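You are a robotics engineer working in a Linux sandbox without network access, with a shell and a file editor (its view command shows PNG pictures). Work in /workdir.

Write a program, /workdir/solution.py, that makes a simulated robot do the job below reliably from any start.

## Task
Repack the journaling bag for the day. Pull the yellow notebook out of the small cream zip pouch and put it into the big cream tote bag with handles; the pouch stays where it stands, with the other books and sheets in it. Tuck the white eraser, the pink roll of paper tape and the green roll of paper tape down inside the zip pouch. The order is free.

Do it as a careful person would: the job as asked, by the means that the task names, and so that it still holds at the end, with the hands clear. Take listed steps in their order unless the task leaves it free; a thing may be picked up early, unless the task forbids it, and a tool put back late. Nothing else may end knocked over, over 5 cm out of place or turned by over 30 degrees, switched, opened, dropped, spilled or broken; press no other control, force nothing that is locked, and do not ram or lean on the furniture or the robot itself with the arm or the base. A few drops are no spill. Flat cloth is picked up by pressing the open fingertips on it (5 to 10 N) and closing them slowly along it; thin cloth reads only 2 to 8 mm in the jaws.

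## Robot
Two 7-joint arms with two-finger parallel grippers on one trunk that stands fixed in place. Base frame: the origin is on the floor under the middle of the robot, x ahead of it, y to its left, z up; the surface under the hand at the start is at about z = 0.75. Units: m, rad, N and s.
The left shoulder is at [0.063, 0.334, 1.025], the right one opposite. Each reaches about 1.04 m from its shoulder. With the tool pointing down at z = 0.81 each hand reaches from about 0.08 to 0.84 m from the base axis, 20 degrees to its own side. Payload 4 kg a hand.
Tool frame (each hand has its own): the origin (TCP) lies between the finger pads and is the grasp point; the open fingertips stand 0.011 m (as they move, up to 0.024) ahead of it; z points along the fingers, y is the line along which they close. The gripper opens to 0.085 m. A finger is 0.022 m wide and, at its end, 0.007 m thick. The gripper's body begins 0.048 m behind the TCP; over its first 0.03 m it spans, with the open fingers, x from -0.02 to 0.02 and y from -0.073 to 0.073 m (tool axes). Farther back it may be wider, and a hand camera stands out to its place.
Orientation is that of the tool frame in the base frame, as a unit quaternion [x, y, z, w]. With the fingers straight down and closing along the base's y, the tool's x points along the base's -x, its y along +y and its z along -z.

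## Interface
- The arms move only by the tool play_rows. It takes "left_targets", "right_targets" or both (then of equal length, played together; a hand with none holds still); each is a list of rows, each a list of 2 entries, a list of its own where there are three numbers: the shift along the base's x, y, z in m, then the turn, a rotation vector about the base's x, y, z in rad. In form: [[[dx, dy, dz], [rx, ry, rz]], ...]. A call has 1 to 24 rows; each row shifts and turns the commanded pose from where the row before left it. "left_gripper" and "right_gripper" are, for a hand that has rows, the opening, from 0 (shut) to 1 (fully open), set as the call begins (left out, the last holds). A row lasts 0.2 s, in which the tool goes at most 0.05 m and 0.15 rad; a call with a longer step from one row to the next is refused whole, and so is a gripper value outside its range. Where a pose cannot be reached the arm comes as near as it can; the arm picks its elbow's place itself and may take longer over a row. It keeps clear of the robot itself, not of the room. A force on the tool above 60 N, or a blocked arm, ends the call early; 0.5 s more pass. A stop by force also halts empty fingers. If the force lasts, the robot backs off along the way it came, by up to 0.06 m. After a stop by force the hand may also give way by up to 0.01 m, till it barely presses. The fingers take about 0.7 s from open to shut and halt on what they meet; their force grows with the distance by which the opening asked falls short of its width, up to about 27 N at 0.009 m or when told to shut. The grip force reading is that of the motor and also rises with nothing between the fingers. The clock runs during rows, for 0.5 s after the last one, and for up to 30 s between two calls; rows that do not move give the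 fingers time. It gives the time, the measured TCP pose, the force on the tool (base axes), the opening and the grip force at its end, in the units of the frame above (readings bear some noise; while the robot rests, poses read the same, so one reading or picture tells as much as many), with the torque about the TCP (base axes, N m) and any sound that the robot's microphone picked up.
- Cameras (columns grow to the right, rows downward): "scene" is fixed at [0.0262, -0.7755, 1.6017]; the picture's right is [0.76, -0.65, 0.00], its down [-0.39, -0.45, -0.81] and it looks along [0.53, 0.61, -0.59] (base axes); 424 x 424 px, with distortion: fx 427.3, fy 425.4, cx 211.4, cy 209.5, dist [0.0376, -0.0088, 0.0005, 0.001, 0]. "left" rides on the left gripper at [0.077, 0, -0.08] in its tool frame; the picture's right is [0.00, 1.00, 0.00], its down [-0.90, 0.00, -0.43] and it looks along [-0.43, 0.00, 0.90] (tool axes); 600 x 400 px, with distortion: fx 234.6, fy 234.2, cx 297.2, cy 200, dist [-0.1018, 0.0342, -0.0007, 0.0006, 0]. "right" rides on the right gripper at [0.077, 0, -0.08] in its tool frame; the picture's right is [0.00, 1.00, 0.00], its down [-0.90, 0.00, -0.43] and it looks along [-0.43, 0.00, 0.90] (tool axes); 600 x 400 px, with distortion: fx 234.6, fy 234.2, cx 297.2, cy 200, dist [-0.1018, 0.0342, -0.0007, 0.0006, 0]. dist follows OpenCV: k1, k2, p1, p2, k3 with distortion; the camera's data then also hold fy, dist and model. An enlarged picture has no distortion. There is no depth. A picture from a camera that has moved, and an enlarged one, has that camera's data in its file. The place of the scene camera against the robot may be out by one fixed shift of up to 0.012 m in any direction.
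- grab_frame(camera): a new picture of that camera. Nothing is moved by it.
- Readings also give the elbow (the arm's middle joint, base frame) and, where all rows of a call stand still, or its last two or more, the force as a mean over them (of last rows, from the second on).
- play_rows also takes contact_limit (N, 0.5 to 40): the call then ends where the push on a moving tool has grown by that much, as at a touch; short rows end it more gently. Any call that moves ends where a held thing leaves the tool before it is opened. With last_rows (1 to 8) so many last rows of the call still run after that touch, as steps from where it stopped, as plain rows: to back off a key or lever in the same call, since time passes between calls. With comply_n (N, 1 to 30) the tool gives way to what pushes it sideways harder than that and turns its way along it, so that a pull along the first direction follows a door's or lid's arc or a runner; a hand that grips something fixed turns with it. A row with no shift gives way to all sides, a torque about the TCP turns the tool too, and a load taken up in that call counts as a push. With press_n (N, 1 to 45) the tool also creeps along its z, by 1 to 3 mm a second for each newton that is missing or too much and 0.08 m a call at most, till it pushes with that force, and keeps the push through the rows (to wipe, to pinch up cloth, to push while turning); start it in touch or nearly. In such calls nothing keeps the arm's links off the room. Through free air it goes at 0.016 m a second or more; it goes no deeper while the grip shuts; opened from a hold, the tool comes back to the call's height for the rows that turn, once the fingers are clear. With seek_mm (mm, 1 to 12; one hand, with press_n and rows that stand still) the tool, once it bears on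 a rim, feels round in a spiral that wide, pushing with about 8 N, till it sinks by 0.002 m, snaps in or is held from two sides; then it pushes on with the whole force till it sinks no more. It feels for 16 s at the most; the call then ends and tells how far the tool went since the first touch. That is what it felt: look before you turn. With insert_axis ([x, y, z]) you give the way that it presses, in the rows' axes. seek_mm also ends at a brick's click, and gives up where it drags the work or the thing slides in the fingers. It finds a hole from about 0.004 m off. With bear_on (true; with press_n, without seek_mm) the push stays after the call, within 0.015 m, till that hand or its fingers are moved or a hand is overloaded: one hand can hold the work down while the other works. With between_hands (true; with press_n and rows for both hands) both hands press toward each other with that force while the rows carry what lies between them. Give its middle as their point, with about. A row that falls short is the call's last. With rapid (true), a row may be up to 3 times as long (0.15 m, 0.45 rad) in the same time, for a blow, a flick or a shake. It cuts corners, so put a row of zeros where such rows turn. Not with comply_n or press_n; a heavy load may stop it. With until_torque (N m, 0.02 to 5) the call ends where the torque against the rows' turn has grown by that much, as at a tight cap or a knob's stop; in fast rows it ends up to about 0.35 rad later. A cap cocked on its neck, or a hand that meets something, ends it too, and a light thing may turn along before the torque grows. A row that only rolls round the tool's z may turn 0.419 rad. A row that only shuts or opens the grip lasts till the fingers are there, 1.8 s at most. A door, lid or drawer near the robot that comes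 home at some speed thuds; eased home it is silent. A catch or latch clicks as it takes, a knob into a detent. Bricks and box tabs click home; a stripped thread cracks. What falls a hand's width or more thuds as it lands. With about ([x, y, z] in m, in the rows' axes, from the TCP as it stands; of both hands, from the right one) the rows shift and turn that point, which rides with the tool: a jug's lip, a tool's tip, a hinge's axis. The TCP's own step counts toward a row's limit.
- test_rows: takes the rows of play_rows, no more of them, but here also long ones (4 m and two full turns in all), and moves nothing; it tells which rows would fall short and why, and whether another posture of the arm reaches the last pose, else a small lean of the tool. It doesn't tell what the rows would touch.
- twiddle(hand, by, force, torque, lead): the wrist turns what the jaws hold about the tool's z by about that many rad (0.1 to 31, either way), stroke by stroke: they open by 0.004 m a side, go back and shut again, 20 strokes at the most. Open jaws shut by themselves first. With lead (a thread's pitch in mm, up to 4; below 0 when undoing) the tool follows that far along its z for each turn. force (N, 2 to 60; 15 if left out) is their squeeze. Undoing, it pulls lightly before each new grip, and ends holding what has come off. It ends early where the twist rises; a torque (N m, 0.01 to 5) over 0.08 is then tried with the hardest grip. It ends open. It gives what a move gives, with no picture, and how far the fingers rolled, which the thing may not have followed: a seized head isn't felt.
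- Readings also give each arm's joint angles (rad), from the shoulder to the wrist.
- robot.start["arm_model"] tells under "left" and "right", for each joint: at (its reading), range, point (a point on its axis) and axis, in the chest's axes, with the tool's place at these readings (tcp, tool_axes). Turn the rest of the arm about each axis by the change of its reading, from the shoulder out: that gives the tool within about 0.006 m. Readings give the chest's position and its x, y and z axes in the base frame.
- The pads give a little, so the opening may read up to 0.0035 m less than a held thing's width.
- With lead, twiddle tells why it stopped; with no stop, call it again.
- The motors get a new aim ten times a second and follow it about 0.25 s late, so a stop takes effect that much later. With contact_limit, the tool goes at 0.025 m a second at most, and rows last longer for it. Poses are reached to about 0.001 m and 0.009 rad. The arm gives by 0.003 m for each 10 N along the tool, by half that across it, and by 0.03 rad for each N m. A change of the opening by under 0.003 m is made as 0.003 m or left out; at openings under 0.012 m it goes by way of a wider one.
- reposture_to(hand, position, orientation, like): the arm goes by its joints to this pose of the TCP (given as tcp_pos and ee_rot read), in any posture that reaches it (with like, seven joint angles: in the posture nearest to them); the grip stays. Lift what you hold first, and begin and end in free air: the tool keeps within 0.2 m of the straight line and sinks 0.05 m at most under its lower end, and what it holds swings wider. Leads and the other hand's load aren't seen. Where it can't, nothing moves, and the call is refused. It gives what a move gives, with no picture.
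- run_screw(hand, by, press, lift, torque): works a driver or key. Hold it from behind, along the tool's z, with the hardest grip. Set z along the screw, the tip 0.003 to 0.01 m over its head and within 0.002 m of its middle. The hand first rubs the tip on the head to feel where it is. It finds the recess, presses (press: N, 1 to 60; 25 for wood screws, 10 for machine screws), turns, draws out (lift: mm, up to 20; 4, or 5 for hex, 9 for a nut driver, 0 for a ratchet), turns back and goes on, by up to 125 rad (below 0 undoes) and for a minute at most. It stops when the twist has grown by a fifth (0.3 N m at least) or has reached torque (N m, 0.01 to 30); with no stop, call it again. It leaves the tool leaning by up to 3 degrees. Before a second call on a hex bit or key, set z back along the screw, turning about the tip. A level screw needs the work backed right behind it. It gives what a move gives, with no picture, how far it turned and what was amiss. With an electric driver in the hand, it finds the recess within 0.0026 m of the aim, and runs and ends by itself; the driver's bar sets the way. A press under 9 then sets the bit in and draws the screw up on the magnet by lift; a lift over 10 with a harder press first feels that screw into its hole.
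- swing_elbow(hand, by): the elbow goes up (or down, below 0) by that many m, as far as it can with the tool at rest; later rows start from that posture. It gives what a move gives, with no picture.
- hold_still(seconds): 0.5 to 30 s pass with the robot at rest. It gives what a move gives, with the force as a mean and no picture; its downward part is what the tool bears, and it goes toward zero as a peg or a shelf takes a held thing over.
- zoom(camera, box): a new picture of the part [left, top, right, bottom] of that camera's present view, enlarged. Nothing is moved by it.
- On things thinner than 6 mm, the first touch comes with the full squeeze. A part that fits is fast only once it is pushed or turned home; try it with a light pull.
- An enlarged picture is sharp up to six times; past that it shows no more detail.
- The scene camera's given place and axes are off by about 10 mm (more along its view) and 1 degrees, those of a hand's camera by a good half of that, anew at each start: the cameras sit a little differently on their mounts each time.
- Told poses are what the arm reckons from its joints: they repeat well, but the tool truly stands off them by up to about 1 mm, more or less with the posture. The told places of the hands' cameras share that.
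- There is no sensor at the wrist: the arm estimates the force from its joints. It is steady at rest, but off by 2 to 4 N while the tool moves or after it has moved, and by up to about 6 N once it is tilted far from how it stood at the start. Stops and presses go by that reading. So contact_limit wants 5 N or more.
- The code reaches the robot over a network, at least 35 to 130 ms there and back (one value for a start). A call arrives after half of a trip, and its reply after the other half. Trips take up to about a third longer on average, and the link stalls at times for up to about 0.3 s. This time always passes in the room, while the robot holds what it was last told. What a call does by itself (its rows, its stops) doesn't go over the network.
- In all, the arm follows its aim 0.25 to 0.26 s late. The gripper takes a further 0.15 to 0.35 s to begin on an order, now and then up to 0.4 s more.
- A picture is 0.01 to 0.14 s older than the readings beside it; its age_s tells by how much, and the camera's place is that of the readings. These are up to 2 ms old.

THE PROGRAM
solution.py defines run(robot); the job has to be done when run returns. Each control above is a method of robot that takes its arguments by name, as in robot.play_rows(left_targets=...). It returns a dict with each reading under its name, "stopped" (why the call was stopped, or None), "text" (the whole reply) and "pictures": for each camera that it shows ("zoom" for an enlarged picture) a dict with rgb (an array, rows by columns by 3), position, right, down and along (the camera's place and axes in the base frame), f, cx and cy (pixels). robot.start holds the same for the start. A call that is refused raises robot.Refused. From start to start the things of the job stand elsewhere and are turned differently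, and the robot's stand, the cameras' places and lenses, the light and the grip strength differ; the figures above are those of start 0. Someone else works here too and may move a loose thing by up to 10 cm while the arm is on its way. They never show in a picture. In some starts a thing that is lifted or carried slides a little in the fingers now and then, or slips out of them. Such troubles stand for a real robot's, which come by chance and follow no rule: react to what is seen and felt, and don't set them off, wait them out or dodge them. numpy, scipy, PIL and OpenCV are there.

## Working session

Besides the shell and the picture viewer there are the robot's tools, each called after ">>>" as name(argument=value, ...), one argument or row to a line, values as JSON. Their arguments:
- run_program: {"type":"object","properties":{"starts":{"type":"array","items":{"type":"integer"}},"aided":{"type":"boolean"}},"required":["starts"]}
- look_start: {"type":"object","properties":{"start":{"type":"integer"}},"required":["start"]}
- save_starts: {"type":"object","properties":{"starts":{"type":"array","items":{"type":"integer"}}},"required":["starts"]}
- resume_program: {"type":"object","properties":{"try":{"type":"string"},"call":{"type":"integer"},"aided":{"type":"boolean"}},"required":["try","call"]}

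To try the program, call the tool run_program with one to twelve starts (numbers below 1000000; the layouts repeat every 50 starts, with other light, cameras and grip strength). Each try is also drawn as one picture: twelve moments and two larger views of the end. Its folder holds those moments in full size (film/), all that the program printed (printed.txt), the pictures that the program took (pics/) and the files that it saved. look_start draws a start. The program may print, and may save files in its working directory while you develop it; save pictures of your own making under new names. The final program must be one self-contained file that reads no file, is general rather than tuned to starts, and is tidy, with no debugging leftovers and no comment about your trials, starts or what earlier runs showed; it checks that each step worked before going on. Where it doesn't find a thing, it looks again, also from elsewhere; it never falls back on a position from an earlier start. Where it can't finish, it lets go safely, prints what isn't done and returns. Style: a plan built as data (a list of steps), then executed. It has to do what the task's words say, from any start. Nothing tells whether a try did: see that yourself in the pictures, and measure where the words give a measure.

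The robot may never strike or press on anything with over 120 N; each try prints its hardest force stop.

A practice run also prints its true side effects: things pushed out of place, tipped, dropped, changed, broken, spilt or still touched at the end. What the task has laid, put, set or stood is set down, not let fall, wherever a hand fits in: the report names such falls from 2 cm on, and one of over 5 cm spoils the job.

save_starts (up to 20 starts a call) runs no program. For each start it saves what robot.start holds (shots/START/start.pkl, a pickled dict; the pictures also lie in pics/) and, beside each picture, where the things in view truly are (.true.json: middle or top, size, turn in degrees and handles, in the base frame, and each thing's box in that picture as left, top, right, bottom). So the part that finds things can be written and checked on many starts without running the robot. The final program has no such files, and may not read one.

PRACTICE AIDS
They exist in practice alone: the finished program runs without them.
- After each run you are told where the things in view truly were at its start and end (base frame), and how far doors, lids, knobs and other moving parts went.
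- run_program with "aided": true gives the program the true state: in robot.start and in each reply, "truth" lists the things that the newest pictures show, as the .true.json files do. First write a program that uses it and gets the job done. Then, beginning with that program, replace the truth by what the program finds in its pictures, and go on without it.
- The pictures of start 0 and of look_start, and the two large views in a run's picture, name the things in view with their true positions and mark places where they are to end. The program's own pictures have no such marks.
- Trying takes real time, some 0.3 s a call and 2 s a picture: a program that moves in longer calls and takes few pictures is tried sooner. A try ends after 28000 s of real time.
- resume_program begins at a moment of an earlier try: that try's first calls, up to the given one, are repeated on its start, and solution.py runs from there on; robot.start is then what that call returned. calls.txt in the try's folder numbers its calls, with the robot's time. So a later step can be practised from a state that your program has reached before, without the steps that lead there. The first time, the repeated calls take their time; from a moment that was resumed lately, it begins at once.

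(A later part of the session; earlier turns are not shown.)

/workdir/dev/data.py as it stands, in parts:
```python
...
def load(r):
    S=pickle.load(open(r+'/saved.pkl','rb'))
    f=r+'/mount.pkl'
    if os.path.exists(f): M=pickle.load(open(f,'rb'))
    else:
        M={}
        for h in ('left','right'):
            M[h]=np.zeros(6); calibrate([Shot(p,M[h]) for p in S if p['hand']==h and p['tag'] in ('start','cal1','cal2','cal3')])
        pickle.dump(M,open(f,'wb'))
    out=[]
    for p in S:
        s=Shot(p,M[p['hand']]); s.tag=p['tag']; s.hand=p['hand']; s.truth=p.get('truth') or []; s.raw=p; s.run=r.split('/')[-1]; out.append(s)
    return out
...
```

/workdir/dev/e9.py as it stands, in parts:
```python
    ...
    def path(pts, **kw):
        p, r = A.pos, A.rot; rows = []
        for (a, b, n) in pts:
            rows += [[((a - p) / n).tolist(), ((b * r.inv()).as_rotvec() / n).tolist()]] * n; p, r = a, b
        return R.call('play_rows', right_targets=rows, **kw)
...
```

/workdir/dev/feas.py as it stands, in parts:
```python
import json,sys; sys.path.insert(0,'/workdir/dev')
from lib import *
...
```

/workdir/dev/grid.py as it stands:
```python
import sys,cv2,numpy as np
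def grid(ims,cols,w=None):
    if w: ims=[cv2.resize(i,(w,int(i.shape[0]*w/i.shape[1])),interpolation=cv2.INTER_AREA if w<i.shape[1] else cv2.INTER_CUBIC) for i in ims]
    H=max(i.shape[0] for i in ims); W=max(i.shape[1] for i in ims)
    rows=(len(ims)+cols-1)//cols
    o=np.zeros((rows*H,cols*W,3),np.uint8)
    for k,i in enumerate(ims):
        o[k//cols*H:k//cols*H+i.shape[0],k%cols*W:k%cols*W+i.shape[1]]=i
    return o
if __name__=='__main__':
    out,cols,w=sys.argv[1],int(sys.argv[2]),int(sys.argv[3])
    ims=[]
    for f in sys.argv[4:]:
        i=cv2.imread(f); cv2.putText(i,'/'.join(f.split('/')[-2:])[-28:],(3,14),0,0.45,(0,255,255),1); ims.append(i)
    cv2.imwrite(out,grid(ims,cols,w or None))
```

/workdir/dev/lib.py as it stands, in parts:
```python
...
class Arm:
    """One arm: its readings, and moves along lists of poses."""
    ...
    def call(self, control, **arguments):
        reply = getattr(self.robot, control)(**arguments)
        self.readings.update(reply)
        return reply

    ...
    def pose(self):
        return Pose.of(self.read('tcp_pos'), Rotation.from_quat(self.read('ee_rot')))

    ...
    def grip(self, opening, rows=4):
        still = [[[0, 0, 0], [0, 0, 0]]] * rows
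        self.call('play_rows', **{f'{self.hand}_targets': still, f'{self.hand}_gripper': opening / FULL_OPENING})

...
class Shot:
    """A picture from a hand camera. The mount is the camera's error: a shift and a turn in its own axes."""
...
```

>>> run_program(
  starts=[202,212,201,246,208,213],
  aided=true,
)

```text
start 202: the program ran to its end; ended at 905 s after 517 calls; force stops 0; side effects: grey notebook was pushed out of place; pouch was pushed out of place; sticker sheet was pushed out of place; sticker sheet was pushed out of place; kraft card was pushed out of place; picture: runs/020_start202/film.png
truly, at the start (base frame, m): yellow notebook middle [0.677, -0.256, 0.808], turned 82.0 degrees; canvas tote bag middle [0.968, -0.076, 0.834]; eraser middle [0.233, -0.092, 0.756], turned -147.0 degrees; canvas zip pouch middle [0.671, -0.255, 0.808]; washi tape roll middle [0.791, 0.116, 0.757], turned 16.0 degrees; washi tape roll middle [0.467, 0.17, 0.757], turned 146.0 degrees
truly, at the end (base frame, m): yellow notebook middle [0.69, -0.166, 0.776], turned 73.0 degrees; canvas tote bag middle [0.968, -0.076, 0.834]; eraser middle [0.233, -0.092, 0.756], turned -147.0 degrees; canvas zip pouch middle [0.684, -0.175, 0.779]; washi tape roll middle [0.677, -0.174, 0.809], turned 4.0 degrees; washi tape roll middle [0.676, -0.196, 0.821], turned 67.0 degrees; sticker sheet middle [0.673, -0.145, 0.798], its own corners [[0.595, -0.168, 0.798], [0.705, -0.22, 0.798], [0.751, -0.122, 0.798], [0.64, -0.07, 0.798]], 100% lying open; yellow notebook cover middle [0.69, -0.167, 0.769], turned to -0.0 degrees (shut 0.0, open 180.0); white memo book middle [0.688, -0.171, 0.762], turned 74.0 degrees; white memo book cover middle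 [0.689, -0.17, 0.756], turned to -0.0 degrees (shut 0.0, open 180.0); black sticker album middle [0.692, -0.165, 0.754], turned 73.0 degrees; black sticker album cover middle [0.693, -0.165, 0.751], turned to 0.5 degrees (shut 0.0, open 180.0); key ring middle [0.788, -0.138, 0.789], turned to 32.9 degrees (shut 0.0, open 120.0); lobster clasp middle [0.797, -0.153, 0.779], turned to 59.2 degrees (shut 0.0, open 110.0); zip pull middle [0.787, -0.126, 0.783], turned to 13.9 degrees (shut 0.0, open 25.0); acrylic charm middle [0.799, -0.214, 0.757], turned to -0.2 degrees (shut 0.0, open 120.0)
truly, parts that move: yellow notebook cover turns from 0 (shut) to 180 (open) degrees: 0 at the start, 0 to 0 on the way, -0 at the end; zip pull turns from 0 (shut) to 25 (open) degrees: -5.7 at the start, -5.7 to 25 on the way, 13.9 at the end; white memo book cover turns from 0 (shut) to 180 (open) degrees: -0 at the start, -0 to -0 on the way, -0 at the end; grey notebook cover turns from 0 (shut) to 180 (open) degrees: -0 at the start, -0 to -0 on the way, -0 at the end; key ring turns from 0 (shut) to 120 (open) degrees: -2.6 at the start, -24.4 to 33.5 on the way, 32.9 at the end; lobster clasp turns from 0 (shut) to 110 (open) degrees: -1.8 at the start, -1.8 to 61.7 on the way, 59.2 at the end; flowered planner strap turns from 0 (shut) to 90 (open) degrees: -0 at the start, -0 to -0 on the way, -0 at the end; flowered planner cover turns from 0 (shut) to 180 (open) degrees: 0 at the start, 0 to 0 on the way, 0 at the end
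move the yellow notebook into the tote: the yellow notebook is not in the fingers
move the yellow notebook into the tote: the pouch is not where it was
move the yellow notebook into the tote: the pouch is not where it was
NOT DONE: move the yellow notebook into the tote
tuck the pink roll into the pouch: the pouch is not where it was
tuck the pink roll into the pouch: the pink roll is not in sight
tuck the pink roll into the pouch: the pink roll is not in sight
NOT DONE: tuck the pink roll into the pouch
tuck the green roll into the pouch: the pouch is not where it was
tuck the green roll into the pouch: the green roll is not in sight
tuck the green roll into the pouch: the green roll is not in sight
NOT DONE: tuck the green roll into the pouch
tuck the eraser into the pouch: the eraser does not stay in its place
tuck the eraser into the pouch: the eraser does not stay in its place
tuck the eraser into the pouch: the eraser does not stay in its place
NOT DONE: tuck the eraser into the pouch
bring the hands clear: the pouch is not where it was
bring the hands clear: the pouch is not where it was
bring the hands clear: the pouch is not where it was
NOT DONE: bring the hands clear

start 212: the program crashed; ended at 75 s after 40 calls; force stops 0; side effects: none; picture: runs/020_start212/film.png
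truly, at the start (base frame, m): yellow notebook middle [0.677, -0.456, 0.808], turned 82.0 degrees; canvas tote bag middle [0.968, -0.276, 0.834]; eraser middle [0.327, -0.234, 0.756], turned 28.0 degrees; canvas zip pouch middle [0.671, -0.455, 0.808]; washi tape roll middle [0.495, -0.077, 0.757], turned -86.0 degrees; washi tape roll middle [0.602, -0.31, 0.757], turned -107.0 degrees
truly, at the end (base frame, m): yellow notebook middle [0.677, -0.456, 0.808], turned 82.0 degrees; canvas tote bag middle [0.968, -0.276, 0.834]; eraser middle [0.327, -0.234, 0.756], turned 28.0 degrees; canvas zip pouch middle [0.671, -0.455, 0.808]; washi tape roll middle [0.495, -0.077, 0.757], turned -86.0 degrees; washi tape roll middle [0.602, -0.31, 0.757], turned -107.0 degrees
, np.float64(3.904772251660522), (1.0, 1.0, 1.0)), (array([0.1, 0. ]), np.float64(0.495279729861102), (1.0, 1.0, 1.0)), (array([0.1, 0. ]), np.float64(3.6368723834508954), (1.0, 1.0, 1.0)), (array([ 0.1, -0. ]), np.float64(-0.8791397049416965), (1.0, 1.0, 1.0)), (array([ 0.1, -0. ]), np.float64(2.2624529486480967), (1.0, 1.0, 1.0)), (array([ 0.1, -0. ]), np.float64(-0.8791397049416965), (1.0, 1.0, 1.0)), (array([ 0.1, -0. ]), np.float64(2.2624529486480967), (1.0, 1.0, 1.0)), (array([ 0.1, -0. ]), np.float64(-0.8791397049416969), (1.0, 1.0, 1.0)), (array([ 0.1, -0. ]), np.float64(2.262452948648096), (1.0, 1.0, 1.0)), (array([ 0., -0.]), np.float64(-1.1173022514890079), (1.0, 1.0, 1.0)), (array([ 0.1, -0. ]), np.float64(2.0242904021007853), (1.0, 1.0, 1.0)), (array([ 0., -0.]), np.float64(-1.1767828578811117), (1.0, 1.0, 1.0)), (array([ 0., -0.]), np.float64(1.9648097957086814), (1.0, 1.0, 1.0)), (array([ 0., -0.]), np.float64(-1.3734007669450157), (1.0, 1.0, 1.0)), (array([ 0., -0.]), np.float64(1.7681918866447774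), (1.0, 1.0, 1.0)), (array([ 0., -0.]), np.float64(-1.4587657060463606), (1.0, 1.0, 1.0)), (array([ 0., -0.]), np.float64(1.6828269475434325), (1.0, 1.0, 1.0)), (array([ 0., -0.]), np.float64(-1.5458015331759767), (1.0, 1.0, 1.0)), (array([ 0., -0.]), np.float64(1.5957911204138164), (1.0, 1.0, 1.0)), (array([-0., -0.]), np.float64(4.6260441239188435), (1.0, 1.0, 1.0)), (array([-0., -0.]), np.float64(7.767636777508637), (1.0, 1.0, 1.0)), (array([-0., -0.]), np.float64(4.565015735360282), (1.0, 1.0, 1.0)), (array([-0., -0.]), np.float64(7.706608388950075), (1.0, 1.0, 1.0)), (array([-0., -0.]), np.float64(4.444022769478782), (1.0, 1.0, 1.0)), (array([-0., -0.]), np.float64(7.5856154230685755), (1.0, 1.0, 1.0)), (array([-0., -0.]), np.float64(4.347896122444048), (1.0, 1.0, 1.0)), (array([-0., -0.]), np.float64(7.489488776033841), (1.0, 1.0, 1.0)), (array([-0.1, -0. ]), np.float64(4.289535054251749), (1.0, 1.0, 1.0)), (array([-0.1, -0. ]), np.float64(7.431127707841542), (1.0, 1.0, 1.0)), (array([-0.1, -0. ]), np.float64(4.156602371143389), (1.0, 1.0, 1.0)), (array([-0.1, -0. ]), np.float64(7.298195024733182), (1.0, 1.0, 1.0)), (array([-0.1, -0. ]), np.float64(4.1360137597935065), (1.0, 1.0, 1.0)), (array([-0.1, -0. ]), np.float64(7.2776064133833), (1.0, 1.0, 1.0)), (array([-0.1, -0. ]), np.float64(4.1360137597935065), (1.0, 1.0, 1.0)), (array([-0.1, -0. ]), np.float64(7.2776064133833), (1.0, 1.0, 1.0))], period=6.283185307179586, least=0.5, tint=None)

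start 201: the program ran to its end; ended at 397 s after 217 calls; force stops 0; side effects: washi green was dropped, not set down; eraser was dropped, not set down; picture: runs/020_start201/film.png
truly, at the start (base frame, m): yellow notebook middle [0.727, -0.006, 0.808], turned 82.0 degrees; canvas tote bag middle [1.018, 0.174, 0.834]; eraser middle [0.506, -0.125, 0.756], turned -146.0 degrees; canvas zip pouch middle [0.721, -0.005, 0.808]; washi tape roll middle [0.61, 0.179, 0.757], turned -88.0 degrees; washi tape roll middle [0.555, 0.297, 0.757], turned -151.0 degrees
truly, at the end (base frame, m): yellow notebook middle [0.969, 0.185, 0.808], turned -180.0 degrees; canvas tote bag middle [1.017, 0.174, 0.834]; eraser middle [0.625, 0.076, 0.756], turned 42.0 degrees; canvas zip pouch middle [0.721, -0.005, 0.808]; washi tape roll middle [0.764, -0.108, 0.771], turned -31.0 degrees
truly, parts that move: zip pull turns from 0 (shut) to 25 (open) degrees: -5.7 at the start, -5.7 to 25 on the way, 25 at the end; white memo book cover turns from 0 (shut) to 180 (open) degrees: -0 at the start, -0 to -0 on the way, -0 at the end; black sticker album cover turns from 0 (shut) to 180 (open) degrees: -0 at the start, -0 to -0 on the way, -0 at the end; pink sticker book cover turns from 0 (shut) to 180 (open) degrees: -0 at the start, -0 to -0 on the way, -0 at the end; key ring turns from 0 (shut) to 120 (open) degrees: -2.6 at the start, -26.3 to -1.7 on the way, -26.3 at the end; lobster clasp turns from 0 (shut) to 110 (open) degrees: -1.8 at the start, -16.1 to -1.8 on the way, -16 at the end; flowered planner strap turns from 0 (shut) to 90 (open) degrees: -0 at the start, -0 to -0 on the way, -0 at the end; flowered planner cover turns from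 0 (shut) to 180 (open) degrees: 0 at the start, 0 to 0 on the way, 0 at the end
tuck the green roll into the pouch: the pouch is not where it was
tuck the green roll into the pouch: the green roll is not in sight
tuck the green roll into the pouch: the green roll is not in sight
NOT DONE: tuck the green roll into the pouch
tuck the eraser into the pouch: the pouch is not where it was
tuck the eraser into the pouch: the pouch is not where it was
tuck the eraser into the pouch: the pouch is not where it was
NOT DONE: tuck the eraser into the pouch

start 246: the program ran to its end; ended at 769 s after 429 calls; force stops 0; side effects: none; picture: runs/020_start246/film.png
truly, at the start (base frame, m): yellow notebook middle [0.677, -0.056, 0.808], turned 82.0 degrees; canvas tote bag middle [0.968, 0.124, 0.834]; eraser middle [0.644, 0.039, 0.756], turned 165.0 degrees; canvas zip pouch middle [0.671, -0.055, 0.808]; washi tape roll middle [0.528, -0.081, 0.757], turned -37.0 degrees; washi tape roll middle [0.72, 0.018, 0.757], turned 84.0 degrees
truly, at the end (base frame, m): yellow notebook middle [0.915, 0.136, 0.808], turned 180.0 degrees; canvas tote bag middle [0.967, 0.124, 0.835]; eraser middle [0.644, 0.039, 0.756], turned 165.0 degrees; canvas zip pouch middle [0.671, -0.056, 0.808]; washi tape roll middle [0.639, -0.049, 0.772], turned -7.0 degrees; washi tape roll middle [0.696, -0.056, 0.772], turned 173.0 degrees
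truly, parts that move: flowered planner strap turns from 0 (shut) to 90 (open) degrees: -0 at the start, -0 to -0 on the way, -0 at the end; pink sticker book cover turns from 0 (shut) to 180 (open) degrees: -0 at the start, -0 to -0 on the way, -0 at the end; zip pull turns from 0 (shut) to 25 (open) degrees: -5.7 at the start, -5.7 to 25 on the way, 25 at the end; key ring turns from 0 (shut) to 120 (open) degrees: -2.6 at the start, -30.1 to -0.5 on the way, -22.8 at the end; lobster clasp turns from 0 (shut) to 110 (open) degrees: -1.8 at the start, -18 to -1.8 on the way, -12.4 at the end; grey notebook cover turns from 0 (shut) to 180 (open) degrees: -0 at the start, -0 to -0 on the way, 0 at the end; yellow notebook cover turns from 0 (shut) to 180 (open) degrees: 0 at the start, 0 to 0 on the way, -0 at the end; flowered planner cover turns from 0 (shut) to 180 (open) degrees: 0 at the start, 0 to 0 on the way, 0 at the end
move the yellow notebook into the tote: the left arm was stopped: stopped in row 4 (left hand): the held thing left the tool; the commanded pose is now the measured one
tuck the eraser into the pouch: the eraser does not stay in its place
tuck the eraser into the pouch: the eraser does not stay in its place
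tuck the eraser into the pouch: the eraser does not stay in its place
NOT DONE: tuck the eraser into the pouch

start 208: the program ran to its end; ended at 251 s after 122 calls; force stops 0; side effects: none; picture: runs/020_start208/film.png
truly, at the start (base frame, m): yellow notebook middle [0.677, -0.056, 0.808], turned 82.0 degrees; canvas tote bag middle [0.968, 0.124, 0.834]; eraser middle [0.318, 0.013, 0.756], turned -125.0 degrees; canvas zip pouch middle [0.671, -0.055, 0.808]; washi tape roll middle [0.638, -0.16, 0.757], turned 10.0 degrees; washi tape roll middle [0.767, 0.33, 0.757], turned 15.0 degrees
truly, at the end (base frame, m): yellow notebook middle [0.915, 0.138, 0.808], turned 180.0 degrees; canvas tote bag middle [0.967, 0.124, 0.834]; eraser middle [0.612, -0.048, 0.782], turned 173.0 degrees; canvas zip pouch middle [0.671, -0.055, 0.808]; washi tape roll middle [0.645, -0.05, 0.771], turned -7.0 degrees; washi tape roll middle [0.686, -0.054, 0.772], turned 173.0 degrees
truly, parts that move: flowered planner strap turns from 0 (shut) to 90 (open) degrees: -0 at the start, -0 to -0 on the way, -0 at the end; pink sticker book cover turns from 0 (shut) to 180 (open) degrees: -0 at the start, -0 to -0 on the way, -0 at the end; zip pull turns from 0 (shut) to 25 (open) degrees: -5.7 at the start, -5.7 to 25 on the way, 25 at the end; key ring turns from 0 (shut) to 120 (open) degrees: -2.6 at the start, -29 to -2 on the way, -22.1 at the end; lobster clasp turns from 0 (shut) to 110 (open) degrees: -1.8 at the start, -18.4 to -1.8 on the way, -13.2 at the end; grey notebook cover turns from 0 (shut) to 180 (open) degrees: -0 at the start, -0 to -0 on the way, 0 at the end; flowered planner cover turns from 0 (shut) to 180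 (open) degrees: 0 at the start, 0 to 0 on the way, 0 at the end; black journal cover turns from 0 (shut) to 180 (open) degrees: 1 at the start, 1 to 14.3 on the way, 4.7 at the end

start 213: the program ran to its end; ended at 761 s after 410 calls; force stops 0; side effects: none; picture: runs/020_start213/film.png
truly, at the start (base frame, m): yellow notebook middle [0.677, 0.144, 0.808], turned 82.0 degrees; canvas tote bag middle [0.968, 0.324, 0.834]; eraser middle [0.312, 0.501, 0.756], turned -89.0 degrees; canvas zip pouch middle [0.671, 0.145, 0.808]; washi tape roll middle [0.511, 0.528, 0.757], turned 157.0 degrees; washi tape roll middle [0.653, 0.53, 0.757], turned 83.0 degrees; sticker sheet middle [0.663, 0.121, 0.807], its own corners [[0.605, 0.127, 0.751], [0.72, 0.111, 0.751], [0.72, 0.115, 0.862], [0.606, 0.13, 0.862]], 10% lying open; kraft card middle [0.666, 0.118, 0.807], its own corners [[0.621, 0.123, 0.751], [0.711, 0.111, 0.751], [0.711, 0.115, 0.863], [0.622, 0.127, 0.863]], 11% lying open; sticker sheet middle [0.663, 0.122, 0.805], its own corners [[0.602, 0.129, 0.751], [0.723, 0.113, 0.751], [0.724, 0.115, 0.859], [0.603, 0.131, 0.859]], 10% lying open; zip pull middle [0.759, 0.122, 0.877], turned to -5.7 degrees (shut 0.0, open 25.0); grey notebook middle [0.67, 0.13, 0.802], turned 83.0 degrees; grey notebook cover middle [0.672, 0.138, 0.803], turned to -0.0 degrees (shut 0.0, open 180.0); yellow notebook cover middle [0.678, 0.151, 0.807], turned to 0.0 degrees (shut 0.0, open 180.0); white memo book middle [0.679, 0.16, 0.803], turned -89.0 degrees; lobster clasp middle [0.757, 0.097, 0.847], turned to -1.8 degrees (shut 0.0, open 110.0); white memo book cover middle [0.68, 0.167, 0.804], turned to -0.0 degrees (shut 0.0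, open 180.0)
truly, at the end (base frame, m): yellow notebook middle [0.916, 0.334, 0.808], turned -180.0 degrees; canvas tote bag middle [0.967, 0.324, 0.835]; eraser middle [0.312, 0.501, 0.756], turned -89.0 degrees; canvas zip pouch middle [0.671, 0.145, 0.808]; washi tape roll middle [0.624, 0.152, 0.771], turned -7.0 degrees; washi tape roll middle [0.687, 0.145, 0.772], turned -7.0 degrees
truly, parts that move: zip pull turns from 0 (shut) to 25 (open) degrees: -5.7 at the start, -5.7 to 25 on the way, 25 at the end; grey notebook cover turns from 0 (shut) to 180 (open) degrees: -0 at the start, -0 to -0 on the way, 0 at the end; yellow notebook cover turns from 0 (shut) to 180 (open) degrees: 0 at the start, 0 to 0 on the way, -0 at the end; lobster clasp turns from 0 (shut) to 110 (open) degrees: -1.8 at the start, -17.1 to -1.8 on the way, -13.4 at the end; white memo book cover turns from 0 (shut) to 180 (open) degrees: -0 at the start, -0 to -0 on the way, -0 at the end; black sticker album cover turns from 0 (shut) to 180 (open) degrees: -0 at the start, -0 to -0 on the way, -0 at the end; flowered planner strap turns from 0 (shut) to 90 (open) degrees: -0 at the start, -0 to -0 on the way, -0 at the end; flowered planner cover turns from 0 (shut) to 180 (open) degrees: 0 at the start, 0 to 0 on the way, 0 at the end
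tuck the eraser into the pouch: the eraser does not stay in its place
tuck the eraser into the pouch: the eraser does not stay in its place
tuck the eraser into the pouch: the eraser does not stay in its place
NOT DONE: tuck the eraser into the pouch
```

```bash
cd /workdir/runs; head -24 020_start202/log.txt | cut -c1-260; echo; cat 020_start212/log.txt | cut -c1-200; echo; sed -n 8,62p 020_start201/log.txt | cut -c1-220
```

```text
   0.0 survey
   9.7   look 0 survey_shots left w 85.2 
  14.2   look 1 survey_shots left w 85.2 
  16.9   look 2 survey_shots left w 85.2 
  28.1   look 3 survey_shots right w 85.2 
  32.4   look 4 survey_shots right w 85.2 
  35.1   look 5 survey_shots right w 85.2 
  37.8 pull_notebook yellow notebook
  37.8   grasp right head -7 pitch 5 side 0 width 13 cost 0.57
  74.8   look 6 look_into_tote right w 85.2 
  74.8   locate tote at [973.3 -71. ] moved [2.5 1.5] err [5.3 5. ]
  78.9   look 7 look_into_pouch right w 85.2 
  78.9   locate pouch at [ 670.9 -255. ] moved [0. 0.] err [-0.1 -0. ]
  78.9   grasp right head -8 pitch 5 side 0 width 13 cost 0.57
  82.5   look 8 pull_notebook right w 24.0 
  85.2   STOPPED stopped in row 9 (right hand): the force on the tool changed by as much as was asked; the commanded pose now lies on the row's line, as far along as the tool got [ 676.4 -253.8  879.6]
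  87.4   STOPPED stopped in row 3 (right hand): the held thing left the tool; the commanded pose is now the measured one [ 675.9 -254.3  881.1]
  87.4   TROUBLE in hold Trouble('the yellow notebook is not in the fingers') w 0.0 [ 675.9 -254.3  881.1] [ 0.3  0.8  0.2  1.2 -0.2  1.1 -0.2]
  87.4 let_go
  90.8 pull_notebook yellow notebook
  90.8   grasp right head -7 pitch 5 side 0 width 13 cost 0.57
  94.7   look 9 look_into_tote right w 85.2 
  94.7   locate tote at [973.3 -71. ] moved [0. 0.] err [5.3 5. ]
  98.9   look 10 look_into_pouch right w 85.2 

   0.0 survey
   9.5   look 0 survey_shots left w 85.2 
  13.8   look 1 survey_shots left w 85.2 
  16.4   look 2 survey_shots left w 85.2 
  26.2   TEXT right hand out of reach, approached as far as the arm can: row 7 (row 7: joint 6, 7 at its end (1 is at the shoulder); short by 0.004 m and 0.122 rad)
  26.2   TROUBLE in survey_shots Trouble('the right arm fell short') w 85.2 [ 349.5  479.5 1199.3] [ 0.7 -0.3  0.8  1.6  0.3  1.5 -0.3]
  26.2 let_go
  29.1 survey
  34.0   look 3 survey_shots left w 85.2 
  38.5   look 4 survey_shots left w 85.2 
  41.1   look 5 survey_shots left w 85.2 
  49.2   TEXT right hand out of reach, approached as far as the arm can: row 1 (row 1: joint 6, 7 at its end (1 is at the shoulder); short by 0.004 m and 0.105 rad)
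  49.2   TROUBLE in survey_shots Trouble('the right arm fell short') w 85.2 [ 350.7  479.9 1200.7] [ 0.8 -0.3  0.8  1.5  0.3  1.6 -0.3]
  49.2 let_go
  52.1 survey
  56.9   look 6 survey_shots left w 85.2 
  61.1   look 7 survey_shots left w 85.2 
  64.0   look 8 survey_shots left w 85.2 
  72.0   TEXT right hand out of reach, approached as far as the arm can: row 1 (row 1: joint 6, 7 at its end (1 is at the shoulder); short by 0.004 m and 0.105 rad)
  72.0   TROUBLE in survey_shots Trouble('the right arm fell short') w 85.2 [ 349.2  479.8 1199.8] [ 0.8 -0.3  0.8  1.6  0.3  1.6 -0.3]
  72.0 let_go
  74.9 pull_notebook yellow notebook
  74.9   TROUBLE in pull_notebook KeyError(Model(name='pouch', size=array([0.2, 0.1, 0.1]), probes=[(array([-0.1,  0. ]), np.float64(2.073639537722757), (1.0, 1.0, 1.0)), (array([-0.1,  0. ]), np.floa
  74.9 end

  39.0 pull_notebook yellow notebook
  39.0   grasp left head -7 pitch 20 side 0 width 13 cost 2.00
  74.7   look 6 look_into_tote left w 85.2 
  74.7   locate tote at [1024.4  178.7] moved [2.5 0. ] err [6.4 4.7]
  79.2   look 7 look_into_pouch left w 85.2 
  79.2   locate pouch at [722.   -5.3] moved [-2.4  1. ] err [ 1.  -0.3]
  79.2   grasp left head -8 pitch 20 side 0 width 13 cost 2.31
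  84.5   look 8 pull_notebook left w 24.1 
  87.2   STOPPED stopped in row 9 (left hand): the force on the tool changed by as much as was asked; the commanded pose now lies on the row's line, as far along as the tool got [726.2  -5.2 880.8]
  90.0   hold w 13.3 dz -1.1
  95.3   look 9 pull_notebook left w 13.3 inhand [0. 0. 0.] tilt 90 yaw 76.0
  95.3 stow_notebook yellow notebook
 103.3   look 10 stow_notebook left w 13.3 inhand [-1.2  1.2  0.2] tilt 57 yaw -180.0
 115.8 confirm_notebook yellow notebook
 121.4   look 11 look_into_tote left w 85.2 
 121.4   locate tote at [1024.4  178.7] moved [0. 0.] err [7.4 4.7]
 121.4 take pink roll
 121.4   grasp left head 30 pitch 50 side 1 width 42 cost 0.39
 127.3   look 12 take left w 66.4 
 127.3   locate pink roll at [611.3 177.7] moved [-0.8 -0.6] err [ 1.3 -1.3]
 132.3   hold w 41.6 dz 0.0
 133.5   look 13 take left w 41.6 inhand [0. 0. 0.] tilt 0 yaw -88.0
 133.5 tuck pink roll
 139.6   look 14 tuck left w 41.6 inhand [-0.   0.  -0.4] tilt 58 yaw -34.0
 139.6   locate pouch at [723.6  -6.7] moved [ 1.6 -1.4] err [ 2.6 -1.7]
 139.6   slot centre 1.6 width 15.2 shift -32
 149.1   STOPPED stopped in row 17 (left hand): the force on the tool changed by as much as was asked; the commanded pose now lies on the row's line, as far along as the tool got [694.9  14.7 878.9]
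 149.1   inserted depth 10.3 pitch -40 w 41.6
 152.5 press_down pink roll
 159.1 take green roll
 159.1   grasp left head 90 pitch 50 side 1 width 42 cost 0.74
 165.5   look 15 take left w 66.8 
 165.5   locate green roll at [556.5 296.6] moved [-1.4  1.4] err [ 1.5 -0.4]
 170.5   hold w 41.6 dz 0.0
 171.7   look 16 take left w 41.6 inhand [0. 0. 0.] tilt 0 yaw -150.0
 171.7 tuck green roll
 177.9   look 17 tuck left w 41.6 inhand [-0.2  0.4 -0.5] tilt 59 yaw -177.0
 177.9   locate pouch None true [0.721, -0.005, 0.808]
 177.9   TROUBLE in tuck Trouble('the pouch is not where it was') w 41.6 [728.5 -95.4 983.9] [ 0.7  1.1  0.8  0.4 -0.7  1.4 -1.7]
 177.9 let_go
 180.4   TEXT heard: thud
 182.2 take green roll
 182.2   grasp left head 90 pitch 50 side 1 width 42 cost 0.74
 187.8   look 18 take left w 66.0 
 187.8   locate green roll None true [0.69, 0.002, 0.772]
 187.8 search_desk green roll
 196.3   look 19 survey_shots left w 85.2 
 201.1   look 20 survey_shots left w 85.2 
 204.1   look 21 survey_shots left w 85.2 
 210.6   look 22 survey_shots right w 85.2 
 215.1   look 23 survey_shots right w 85.2 
 217.9   look 24 survey_shots right w 85.2 
 220.7   TROUBLE in search_desk Trouble('the green roll is not in sight') w 85.2 [ 350.6  479.6 1200.1] [ 1.9  0.2  2.6  1.6 -0.2  1.5  0.4]
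 220.7 let_go
 225.6 take green roll
```

```bash
cd /workdir/runs; sed -n 8,80p 020_start246/log.txt | cut -c1-220
```

```text
  38.5 pull_notebook yellow notebook
  38.5   grasp left head -7 pitch 15 side 0 width 13 cost 0.58
  73.9   look 6 look_into_tote left w 85.1 
  73.9   locate tote at [972.7 130.4] moved [2.5 1. ] err [4.7 6.4]
  78.2   look 7 look_into_pouch left w 85.1 
  78.2   locate pouch at [670.4 -54.6] moved [-2.4  1. ] err [-0.6  0.4]
  78.2   grasp left head -8 pitch 15 side 0 width 13 cost 0.64
  83.2   look 8 pull_notebook left w 23.5 
  85.9   STOPPED stopped in row 9 (left hand): the force on the tool changed by as much as was asked; the commanded pose now lies on the row's line, as far along as the tool got [676.6 -54.  880.8]
  88.5   hold w 13.2 dz -0.9
  92.7   STOPPED stopped in row 4 (left hand): the held thing left the tool; the commanded pose is now the measured one [ 669.   -52.8 1023.2]
  92.7   TEXT heard: thud
  92.7   TROUBLE in pull_notebook Trouble('the left arm was stopped: stopped in row 4 (left hand): the held thing left the tool; the commanded pose is now the measured one') w 0.0 [ 669.   -52.8 1023.2] [ 0.7  0.9  0.4  
  92.7 let_go
  96.0 pull_notebook yellow notebook
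  96.0   grasp left head -7 pitch 15 side 0 width 13 cost 0.64
 100.7   look 9 look_into_tote left w 85.1 
 100.7   locate tote at [972.8 129.4] moved [ 0. -1.] err [4.8 5.4]
 104.8   look 10 look_into_pouch left w 85.1 
 104.8   locate pouch at [671.3 -55.8] moved [ 0.9 -1.1] err [0.3 0.2]
 104.8   grasp left head -7 pitch 15 side 0 width 13 cost 0.64
 110.0   look 11 pull_notebook left w 24.1 
 113.0   STOPPED stopped in row 9 (left hand): the force on the tool changed by as much as was asked; the commanded pose now lies on the row's line, as far along as the tool got [667.3 -53.9 880.7]
 115.8   hold w 13.2 dz -0.7
 121.0   look 12 pull_notebook left w 13.7 inhand [0. 0. 0.] tilt 90 yaw -177.0
 121.0 stow_notebook yellow notebook
 128.6   look 13 stow_notebook left w 13.2 inhand [-1.4  2.2  0.8] tilt 62 yaw 177.0
 141.0 confirm_notebook yellow notebook
 146.0   look 14 look_into_tote left w 85.1 
 146.0   locate tote at [972.7 130.4] moved [-0.  1.] err [5.7 6.4]
 146.0 take pink roll
 146.0   grasp left head 15 pitch 50 side 1 width 42 cost 0.50
 152.7   look 15 take left w 66.1 
 152.7   locate pink roll at [527.2 -81.6] moved [-1.4  1.4] err [-0.8 -0.6]
 157.5   hold w 41.7 dz 0.7
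 158.6   look 16 take left w 41.7 inhand [0. 0. 0.] tilt 0 yaw -37.0
 158.6 tuck pink roll
 164.9   look 17 tuck left w 41.7 inhand [-0.3 -0.   0.3] tilt 59 yaw 7.0
 164.9   locate pouch at [672.2 -55.9] moved [ 1.  -0.1] err [1.2 0.1]
 164.9   slot centre 1.8 width 14.8 shift -32
 174.2   STOPPED stopped in row 17 (left hand): the force on the tool changed by as much as was asked; the commanded pose now lies on the row's line, as far along as the tool got [642.9 -32.3 879. ]
 174.2   inserted depth 9.7 pitch -40 w 41.7
 177.3 press_down pink roll
 183.7 take green roll
 183.7   grasp left head 300 pitch 50 side 1 width 42 cost 2.30
 193.0   look 18 take left w 66.1 
 193.0   locate green roll at [718.7  17.8] moved [-0.6 -0.6] err [-1.3 -0.2]
 198.5   hold w 41.2 dz 0.4
 199.6   look 19 take left w 41.2 inhand [0. 0. 0.] tilt 0 yaw 85.0
 199.6 tuck green roll
 208.8   look 20 tuck left w 41.2 inhand [-3.6  0.2  1.5] tilt 61 yaw -163.0
 208.8   locate pouch at [672.2 -55.9] moved [0. 0.] err [ 1.2 -0.9]
 208.8   slot centre 1.8 width 14.8 shift 6
 217.6   STOPPED stopped in row 17 (left hand): the force on the tool changed by as much as was asked; the commanded pose now lies on the row's line, as far along as the tool got [680.8 -38.5 879.3]
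 217.6   inserted depth 8.7 pitch -41 w 41.2
 220.7 press_down green roll
 227.1 take eraser
 227.1   grasp left head 256 pitch 50 side 1 width 62 cost 1.34
 236.2   look 21 take left w 85.1 
 236.2   locate eraser None true [0.644, 0.039, 0.756]
 236.2 search_desk eraser
 245.1   look 22 survey_shots left w 85.1 
 249.4   look 23 survey_shots left w 85.1 
 252.2   look 24 survey_shots left w 85.1 
 258.5   look 25 survey_shots right w 85.1 
 262.8   look 26 survey_shots right w 85.1 
 265.6   look 27 survey_shots right w 85.1 
 268.2   grasp left head 256 pitch 50 side 1 width 62 cost 1.33
 277.9   look 28 take left w 85.1 
 277.9   locate eraser None true [0.644, 0.039, 0.756]
 277.9 search_desk eraser
 286.8   look 29 survey_shots left w 85.1 
 291.1   look 30 survey_shots left w 85.1 
```

```bash
cd /workdir/dev; cat > d2.py <<'E'
import sys,pickle,os,glob; sys.path.insert(0,'/workdir/dev')
from lib import *
from grid import grid as G
np.set_printoptions(precision=2,suppress=True,linewidth=180)
def load(r):
    if not os.path.isdir(r): r=sorted(glob.glob('/workdir/runs/*_start%s'%r))[-1]
    out=[]
    for k,p in enumerate(pickle.load(open(r+'/saved.pkl','rb'))):
        p['rgb']=cv2.imdecode(p['jpg'],1); s=Shot(p,p['mount']); s.tag=p['tag']; s.hand=p['hand']; s.truth=p.get('truth') or []; s.raw=p; s.run=r.split('/')[-1]; s.k=k; out.append(s)
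    return out
def true(shots,name):
    for s in shots:
        for t in s.truth:
            if t['name']==name: return t
def bgr(f): return np.ascontiguousarray(np.clip(f,0,255).astype(np.uint8)[::-1,::-1,::-1])
def label(i,t): cv2.putText(i,t,(3,16),0,0.55,(0,255,255),1); return i
def pic(s): return label(np.ascontiguousarray(s.rgb[...,::-1]),f'{s.run} {s.k} {s.tag}')
if __name__=='__main__':
    ims=[]
    for a in sys.argv[2:]:
        r,ks=a.split(':'); S=load(r); ims+=[pic(S[int(k)]) for k in ks.split(',')]
    cv2.imwrite('/workdir/v/a.png',G(ims,int(sys.argv[1])))
E
grep -m2 -B1 "locate eraser" ../runs/020_start213/log.txt ../runs/020_start202/log.txt | cut -c1-150;  python d2.py 3 202:7,8,10 201:14,17 246:21,11,12,13
```

```text
../runs/020_start213/log.txt- 208.7   look 18 take left w 46.0 
../runs/020_start213/log.txt: 208.7   locate eraser None true [0.312, 0.501, 0.756]
--
../runs/020_start213/log.txt- 254.8   look 25 take left w 84.8 
../runs/020_start213/log.txt: 254.8   locate eraser None true [0.312, 0.501, 0.756]
--
../runs/020_start202/log.txt- 356.6   look 47 take right w 85.2 
../runs/020_start202/log.txt: 356.6   locate eraser None true [0.233, -0.092, 0.756]
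--
../runs/020_start202/log.txt- 398.6   look 54 take right w 85.2 
../runs/020_start202/log.txt: 398.6   locate eraser None true [0.233, -0.092, 0.756]
```

View /workdir/v/a.png

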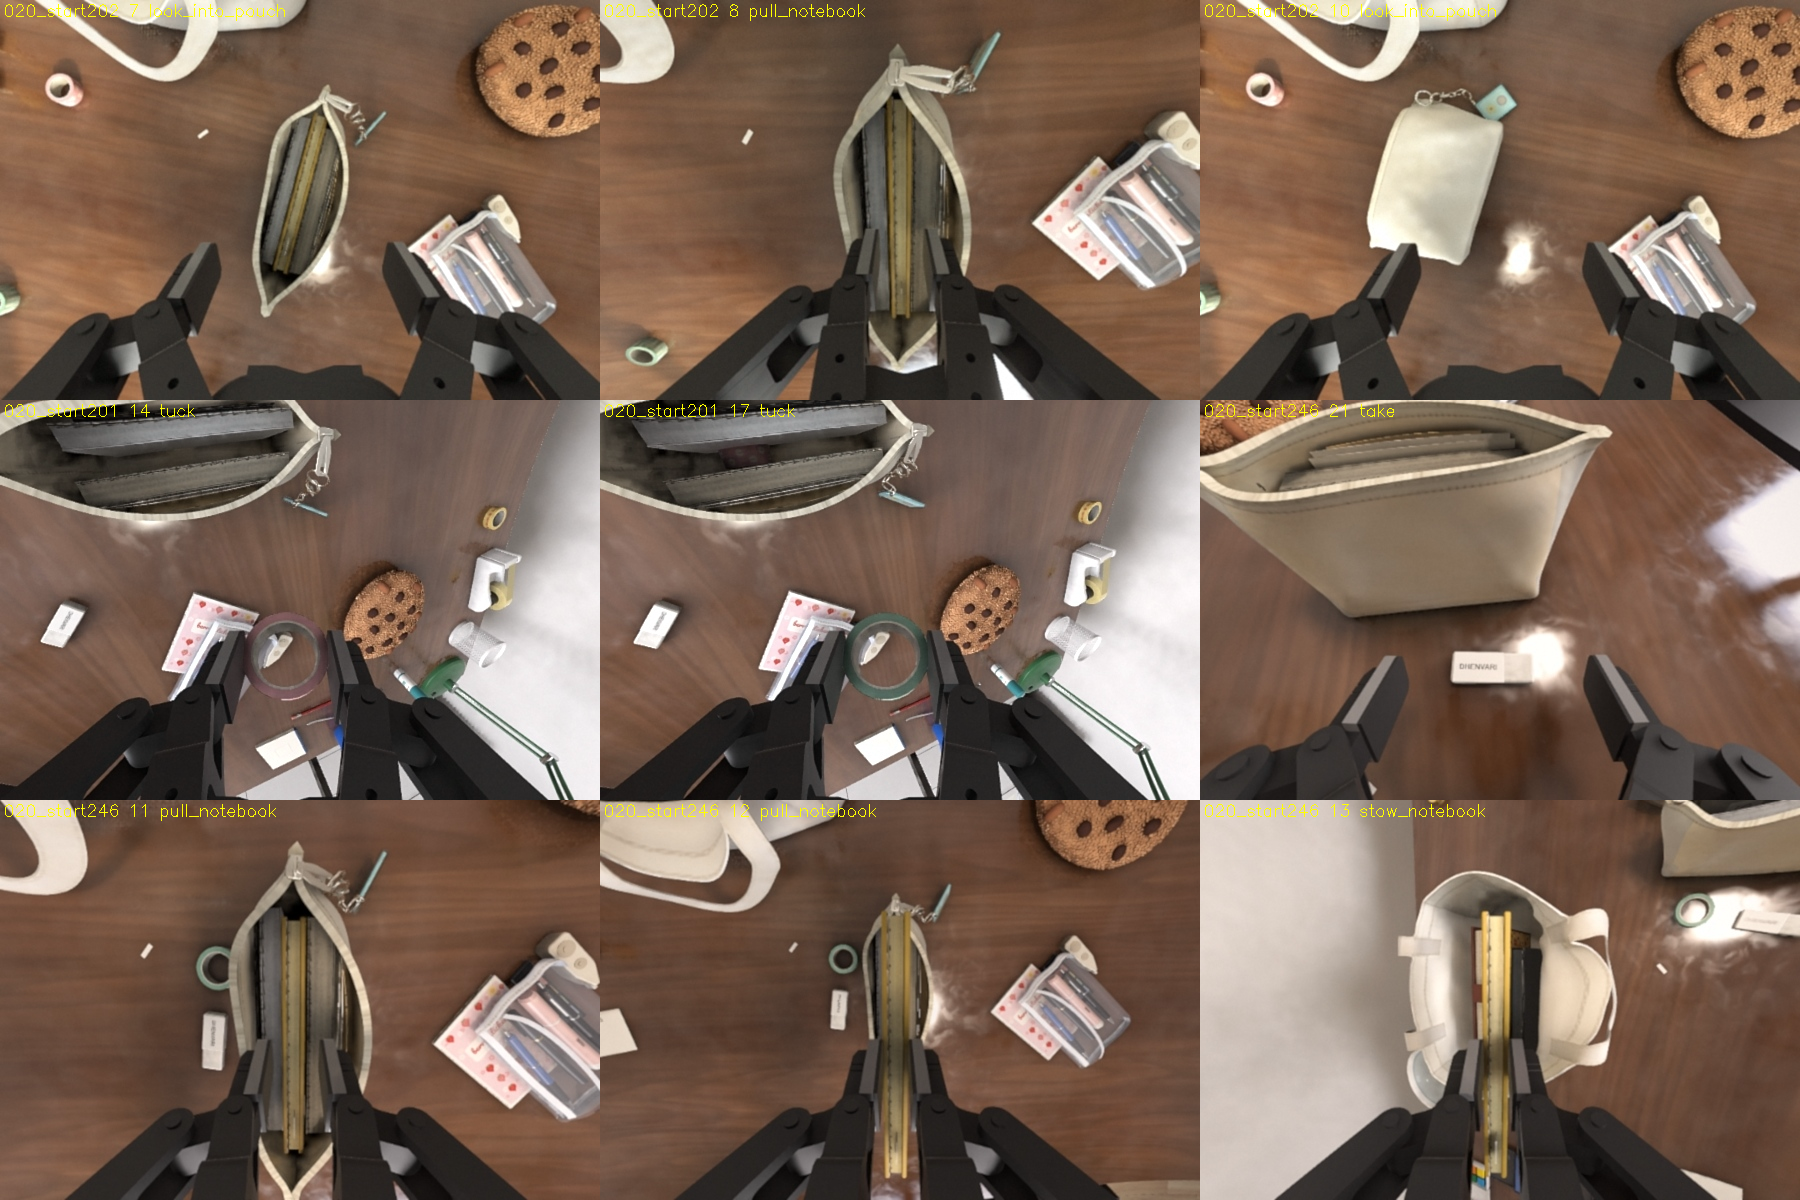

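```bash
cd /workdir; sed -n 28,50p runs/020_start202/calls.txt; cat > dev/x1.py <<'E'
def run(robot):
    R = dict(robot.start); arm = Arm(robot, 'right', R)
    def st(tag):
        p = robot.grab_frame(camera='right'); T = {t['name']: t for t in p['truth']}
        print(tag, '%.1f' % p['time'], np.round(arm.pose.pos, 4), 'w', arm.opening, 'F', R['right_wrist_force'], R['right_grasp_force'], R.get('stopped'))
        print('    ', [(n[:6], T[n]['centre'], T[n].get('tilt')) for n in ('yellow notebook', 'canvas zip pouch', 'white memo book', 'grey notebook') if n in T])
    st('begin')
    arm.grip(0); st('shut'); print(R['text'][:600])
    arm.call('hold_still', seconds=0.5); st('later')
E
cat dev/lib.py dev/x1.py > solution.py
```

```text
28 79.0 s grab_frame
29 81.4 s play_rows
30 82.5 s hold_still
31 82.5 s grab_frame
32 85.2 s play_rows
33 86.0 s play_rows
34 87.4 s play_rows
35 89.2 s play_rows
36 90.8 s play_rows
37 93.6 s play_rows
38 94.7 s hold_still
39 94.8 s grab_frame
40 97.9 s play_rows
41 98.9 s hold_still
42 99.0 s grab_frame
43 100.9 s play_rows
44 102.4 s play_rows
45 105.3 s play_rows
46 106.3 s hold_still
47 106.4 s grab_frame
48 109.4 s play_rows
49 110.5 s hold_still
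50 110.5 s grab_frame
```

>>> resume_program(
  try="020_start202",
  call=33,
  aided=true,
)

```text
start 202: the program crashed; ended at 86 s after 1 calls; force stops 0; side effects: none; picture: runs/021_start202/film.png
truly, at the start (base frame, m): yellow notebook middle [0.677, -0.256, 0.808], turned 82.0 degrees; canvas tote bag middle [0.968, -0.076, 0.834]; eraser middle [0.233, -0.092, 0.756], turned -147.0 degrees; canvas zip pouch middle [0.671, -0.255, 0.808]; washi tape roll middle [0.791, 0.116, 0.757], turned 16.0 degrees; washi tape roll middle [0.467, 0.17, 0.757], turned 146.0 degrees
truly, at the end (base frame, m): yellow notebook middle [0.677, -0.256, 0.808], turned 82.0 degrees; canvas tote bag middle [0.968, -0.076, 0.834]; eraser middle [0.233, -0.092, 0.756], turned -147.0 degrees; canvas zip pouch middle [0.671, -0.255, 0.808]; washi tape roll middle [0.791, 0.116, 0.757], turned 16.0 degrees; washi tape roll middle [0.467, 0.17, 0.757], turned 146.0 degrees; yellow notebook cover middle [0.678, -0.249, 0.807], turned to 0.0 degrees (shut 0.0, open 180.0); grey notebook cover middle [0.671, -0.262, 0.803], turned to -0.0 degrees (shut 0.0, open 180.0); kraft card middle [0.666, -0.282, 0.807], its own corners [[0.621, -0.277, 0.751], [0.711, -0.289, 0.751], [0.711, -0.285, 0.863], [0.622, -0.273, 0.863]], 11% lying open; white memo book middle [0.679, -0.24, 0.803], turned -98.0 degrees; sticker sheet middle [0.663, -0.279, 0.807], its own corners [[0.605, -0.273, 0.751], [0.72, -0.289, 0.751], [0.72, -0.285, 0.862], [0.605, -0.27, 0.862]], 10% lying open; white memo book cover middle [0.679, -0.233, 0.804], turned to -0.0 degrees (shut 0.0, open 180.0); grey notebook middle [0.67, -0.27, 0.802], turned 83.0 degrees; sticker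 sheet middle [0.663, -0.278, 0.805], its own corners [[0.602, -0.271, 0.751], [0.723, -0.287, 0.751], [0.723, -0.285, 0.859], [0.603, -0.269, 0.859]], 10% lying open; black sticker album middle [0.679, -0.231, 0.799], turned -98.0 degrees; black sticker album cover middle [0.679, -0.228, 0.8], turned to -0.0 degrees (shut 0.0, open 180.0)
truly, parts that move: yellow notebook cover turns from 0 (shut) to 180 (open) degrees: 0 at the start, 0 to 0 on the way, 0 at the end; zip pull turns from 0 (shut) to 25 (open) degrees: -5.7 at the start, -5.7 to -5.6 on the way, -5.6 at the end; white memo book cover turns from 0 (shut) to 180 (open) degrees: -0 at the start, -0 to -0 on the way, -0 at the end; lobster clasp turns from 0 (shut) to 110 (open) degrees: -1.8 at the start, -1.8 to -1.8 on the way, -1.8 at the end; flowered planner strap turns from 0 (shut) to 90 (open) degrees: -0 at the start, -0 to -0 on the way, -0 at the end; flowered planner cover turns from 0 (shut) to 180 (open) degrees: 0 at the start, 0 to 0 on the way, 0 at the end; black journal cover turns from 0 (shut) to 180 (open) degrees: 1 at the start, 1 to 1 on the way, 1 at the end; grey notebook cover turns from 0 (shut) to 180 (open) degrees: -0 at the start, -0 to -0 on the way, -0 at the end
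Traceback (most recent call last):
  File "solution.py", line 955, in run
    st('begin')
    ~~^^^^^^^^^
  File "solution.py", line 953, in st
    print(tag, '%.1f' % p['time'], np.round(arm.pose.pos, 4), 'w', arm.opening, 'F', R['right_wrist_force'], R['right_grasp_force'], R.get('stopped'))
                        ~^^^^^^^^
KeyError: 'time'
```

```bash
cd /workdir; sed -i "s/p\['time'\]/R['time']/" dev/x1.py; cat dev/lib.py dev/x1.py > solution.py; wc -l dev/lib.py
```

```text
948 dev/lib.py
```

>>> resume_program(
  try="020_start202",
  call=33,
  aided=true,
)

```text
start 202: the program ran to its end; ended at 89 s after 5 calls; force stops 0; side effects: pouch is still touched; sticker sheet is still touched; sticker sheet is still touched; kraft card is still touched; picture: runs/022_start202/film.png
truly, at the start (base frame, m): yellow notebook middle [0.677, -0.256, 0.808], turned 82.0 degrees; canvas tote bag middle [0.968, -0.076, 0.834]; eraser middle [0.233, -0.092, 0.756], turned -147.0 degrees; canvas zip pouch middle [0.671, -0.255, 0.808]; washi tape roll middle [0.791, 0.116, 0.757], turned 16.0 degrees; washi tape roll middle [0.467, 0.17, 0.757], turned 146.0 degrees
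truly, at the end (base frame, m): yellow notebook middle [0.679, -0.233, 0.805], turned 81.0 degrees; canvas tote bag middle [0.968, -0.076, 0.834]; eraser middle [0.233, -0.092, 0.756], turned -147.0 degrees; canvas zip pouch middle [0.674, -0.238, 0.804]; washi tape roll middle [0.791, 0.116, 0.757], turned 16.0 degrees; washi tape roll middle [0.467, 0.17, 0.757], turned 146.0 degrees; sticker sheet middle [0.664, -0.266, 0.804], its own corners [[0.601, -0.276, 0.753], [0.722, -0.293, 0.754], [0.726, -0.259, 0.856], [0.605, -0.242, 0.855]], 39% lying open; grey notebook middle [0.672, -0.253, 0.8], turned 81.0 degrees; zip pull middle [0.755, -0.237, 0.86], turned to 25.0 degrees (shut 0.0, open 25.0); yellow notebook cover middle [0.68, -0.227, 0.801], turned to -0.0 degrees (shut 0.0, open 180.0); grey notebook cover middle [0.673, -0.245, 0.797], turned to -0.0 degrees (shut 0.0, open 180.0); key ring middle [0.757, -0.251, 0.848], turned to -20.8 degrees (shut 0.0, open 120.0); white memo book middle [0.681, -0.219, 0.801], turned 81.0 degrees; pouch zip slider middle [0.759, -0.226, 0.863], turned 166.0 degrees; white memo book cover middle [0.682, -0.213, 0.798], turned to -0.0 degrees (shut 0.0, open 180.0); lobster clasp middle [0.761, -0.262, 0.828], turned to -12.1 degrees (shut 0.0, open 110.0)
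truly, parts that move: yellow notebook cover turns from 0 (shut) to 180 (open) degrees: 0 at the start, 0 to 0 on the way, -0 at the end; grey notebook cover turns from 0 (shut) to 180 (open) degrees: -0 at the start, -0 to -0 on the way, -0 at the end; white memo book cover turns from 0 (shut) to 180 (open) degrees: -0 at the start, -0 to -0 on the way, -0 at the end; black sticker album cover turns from 0 (shut) to 180 (open) degrees: -0 at the start, -0 to -0 on the way, -0 at the end; zip pull turns from 0 (shut) to 25 (open) degrees: 25 at the start, 25 to 25 on the way, 25 at the end; key ring turns from 0 (shut) to 120 (open) degrees: -21.7 at the start, -21.7 to -20.8 on the way, -20.8 at the end; lobster clasp turns from 0 (shut) to 110 (open) degrees: -12.1 at the start, -12.1 to -12.1 on the way, -12.1 at the end
begin 86.0 [ 0.6756 -0.2545  0.8805] w 0.024 F [-0.2, 1.3, 0.4] 0.1 None
     [('yellow', [0.677, -0.256, 0.808], 90), ('canvas', [0.671, -0.255, 0.808], None), ('white ', [0.679, -0.24, 0.803], 89), ('grey n', [0.67, -0.27, 0.802], 91)]
shut 87.7 [ 0.6759 -0.2541  0.881 ] w 0.0 F [0.1, 1.3, 1.7] 29.5 stopped in row 3 (right hand): the held thing left the tool; the commanded pose is now the measured one
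     [('yellow', [0.679, -0.233, 0.805], 115), ('canvas', [0.674, -0.238, 0.804], None), ('white ', [0.681, -0.219, 0.801], 114), ('grey n', [0.672, -0.253, 0.8], 118)]
time: 87.7
left_tcp_pos: [0.3498, 0.4802, 1.1995]
left_ee_rot: [0.972, 0.196, 0.128, -0.024]
left_wrist_force: [-0.5, 0.1, 0.9]
left_mean force: [-0.65, -0.94, -0.17]
left_wrist_torque: [0.12, 0.01, 0.0]
left_grip_width: 0.0852
left_grasp_force: 0.2
left_joint angles: [0.309, -0.215, 0.606, 1.552, 0.143, 1.506, -0.086]
left_elbow: [-0.0199, 0.362, 1.4372]
right_tcp_pos: [0.6759, -0.2541, 0.881]
right_ee_rot: [0.996, -0.072, 0.044, 0.003]
right_wrist_force: [0.1, 1.3, 1.7]
right_mean force: [-0.17, 1.02, 2.51]
right_wrist_torque: [-0.04, -0.05, -0.23]
right_grip_width: 0.0
right_grasp_force: 29
later 88.9 [ 0.6757 -0.2538  0.8813] w 0.0 F [0.0, 1.1, 1.7] 29.3 None
     [('yellow', [0.679, -0.233, 0.805], 115), ('canvas', [0.674, -0.238, 0.804], None), ('white ', [0.681, -0.219, 0.801], 114), ('grey n', [0.672, -0.253, 0.8], 118)]
```

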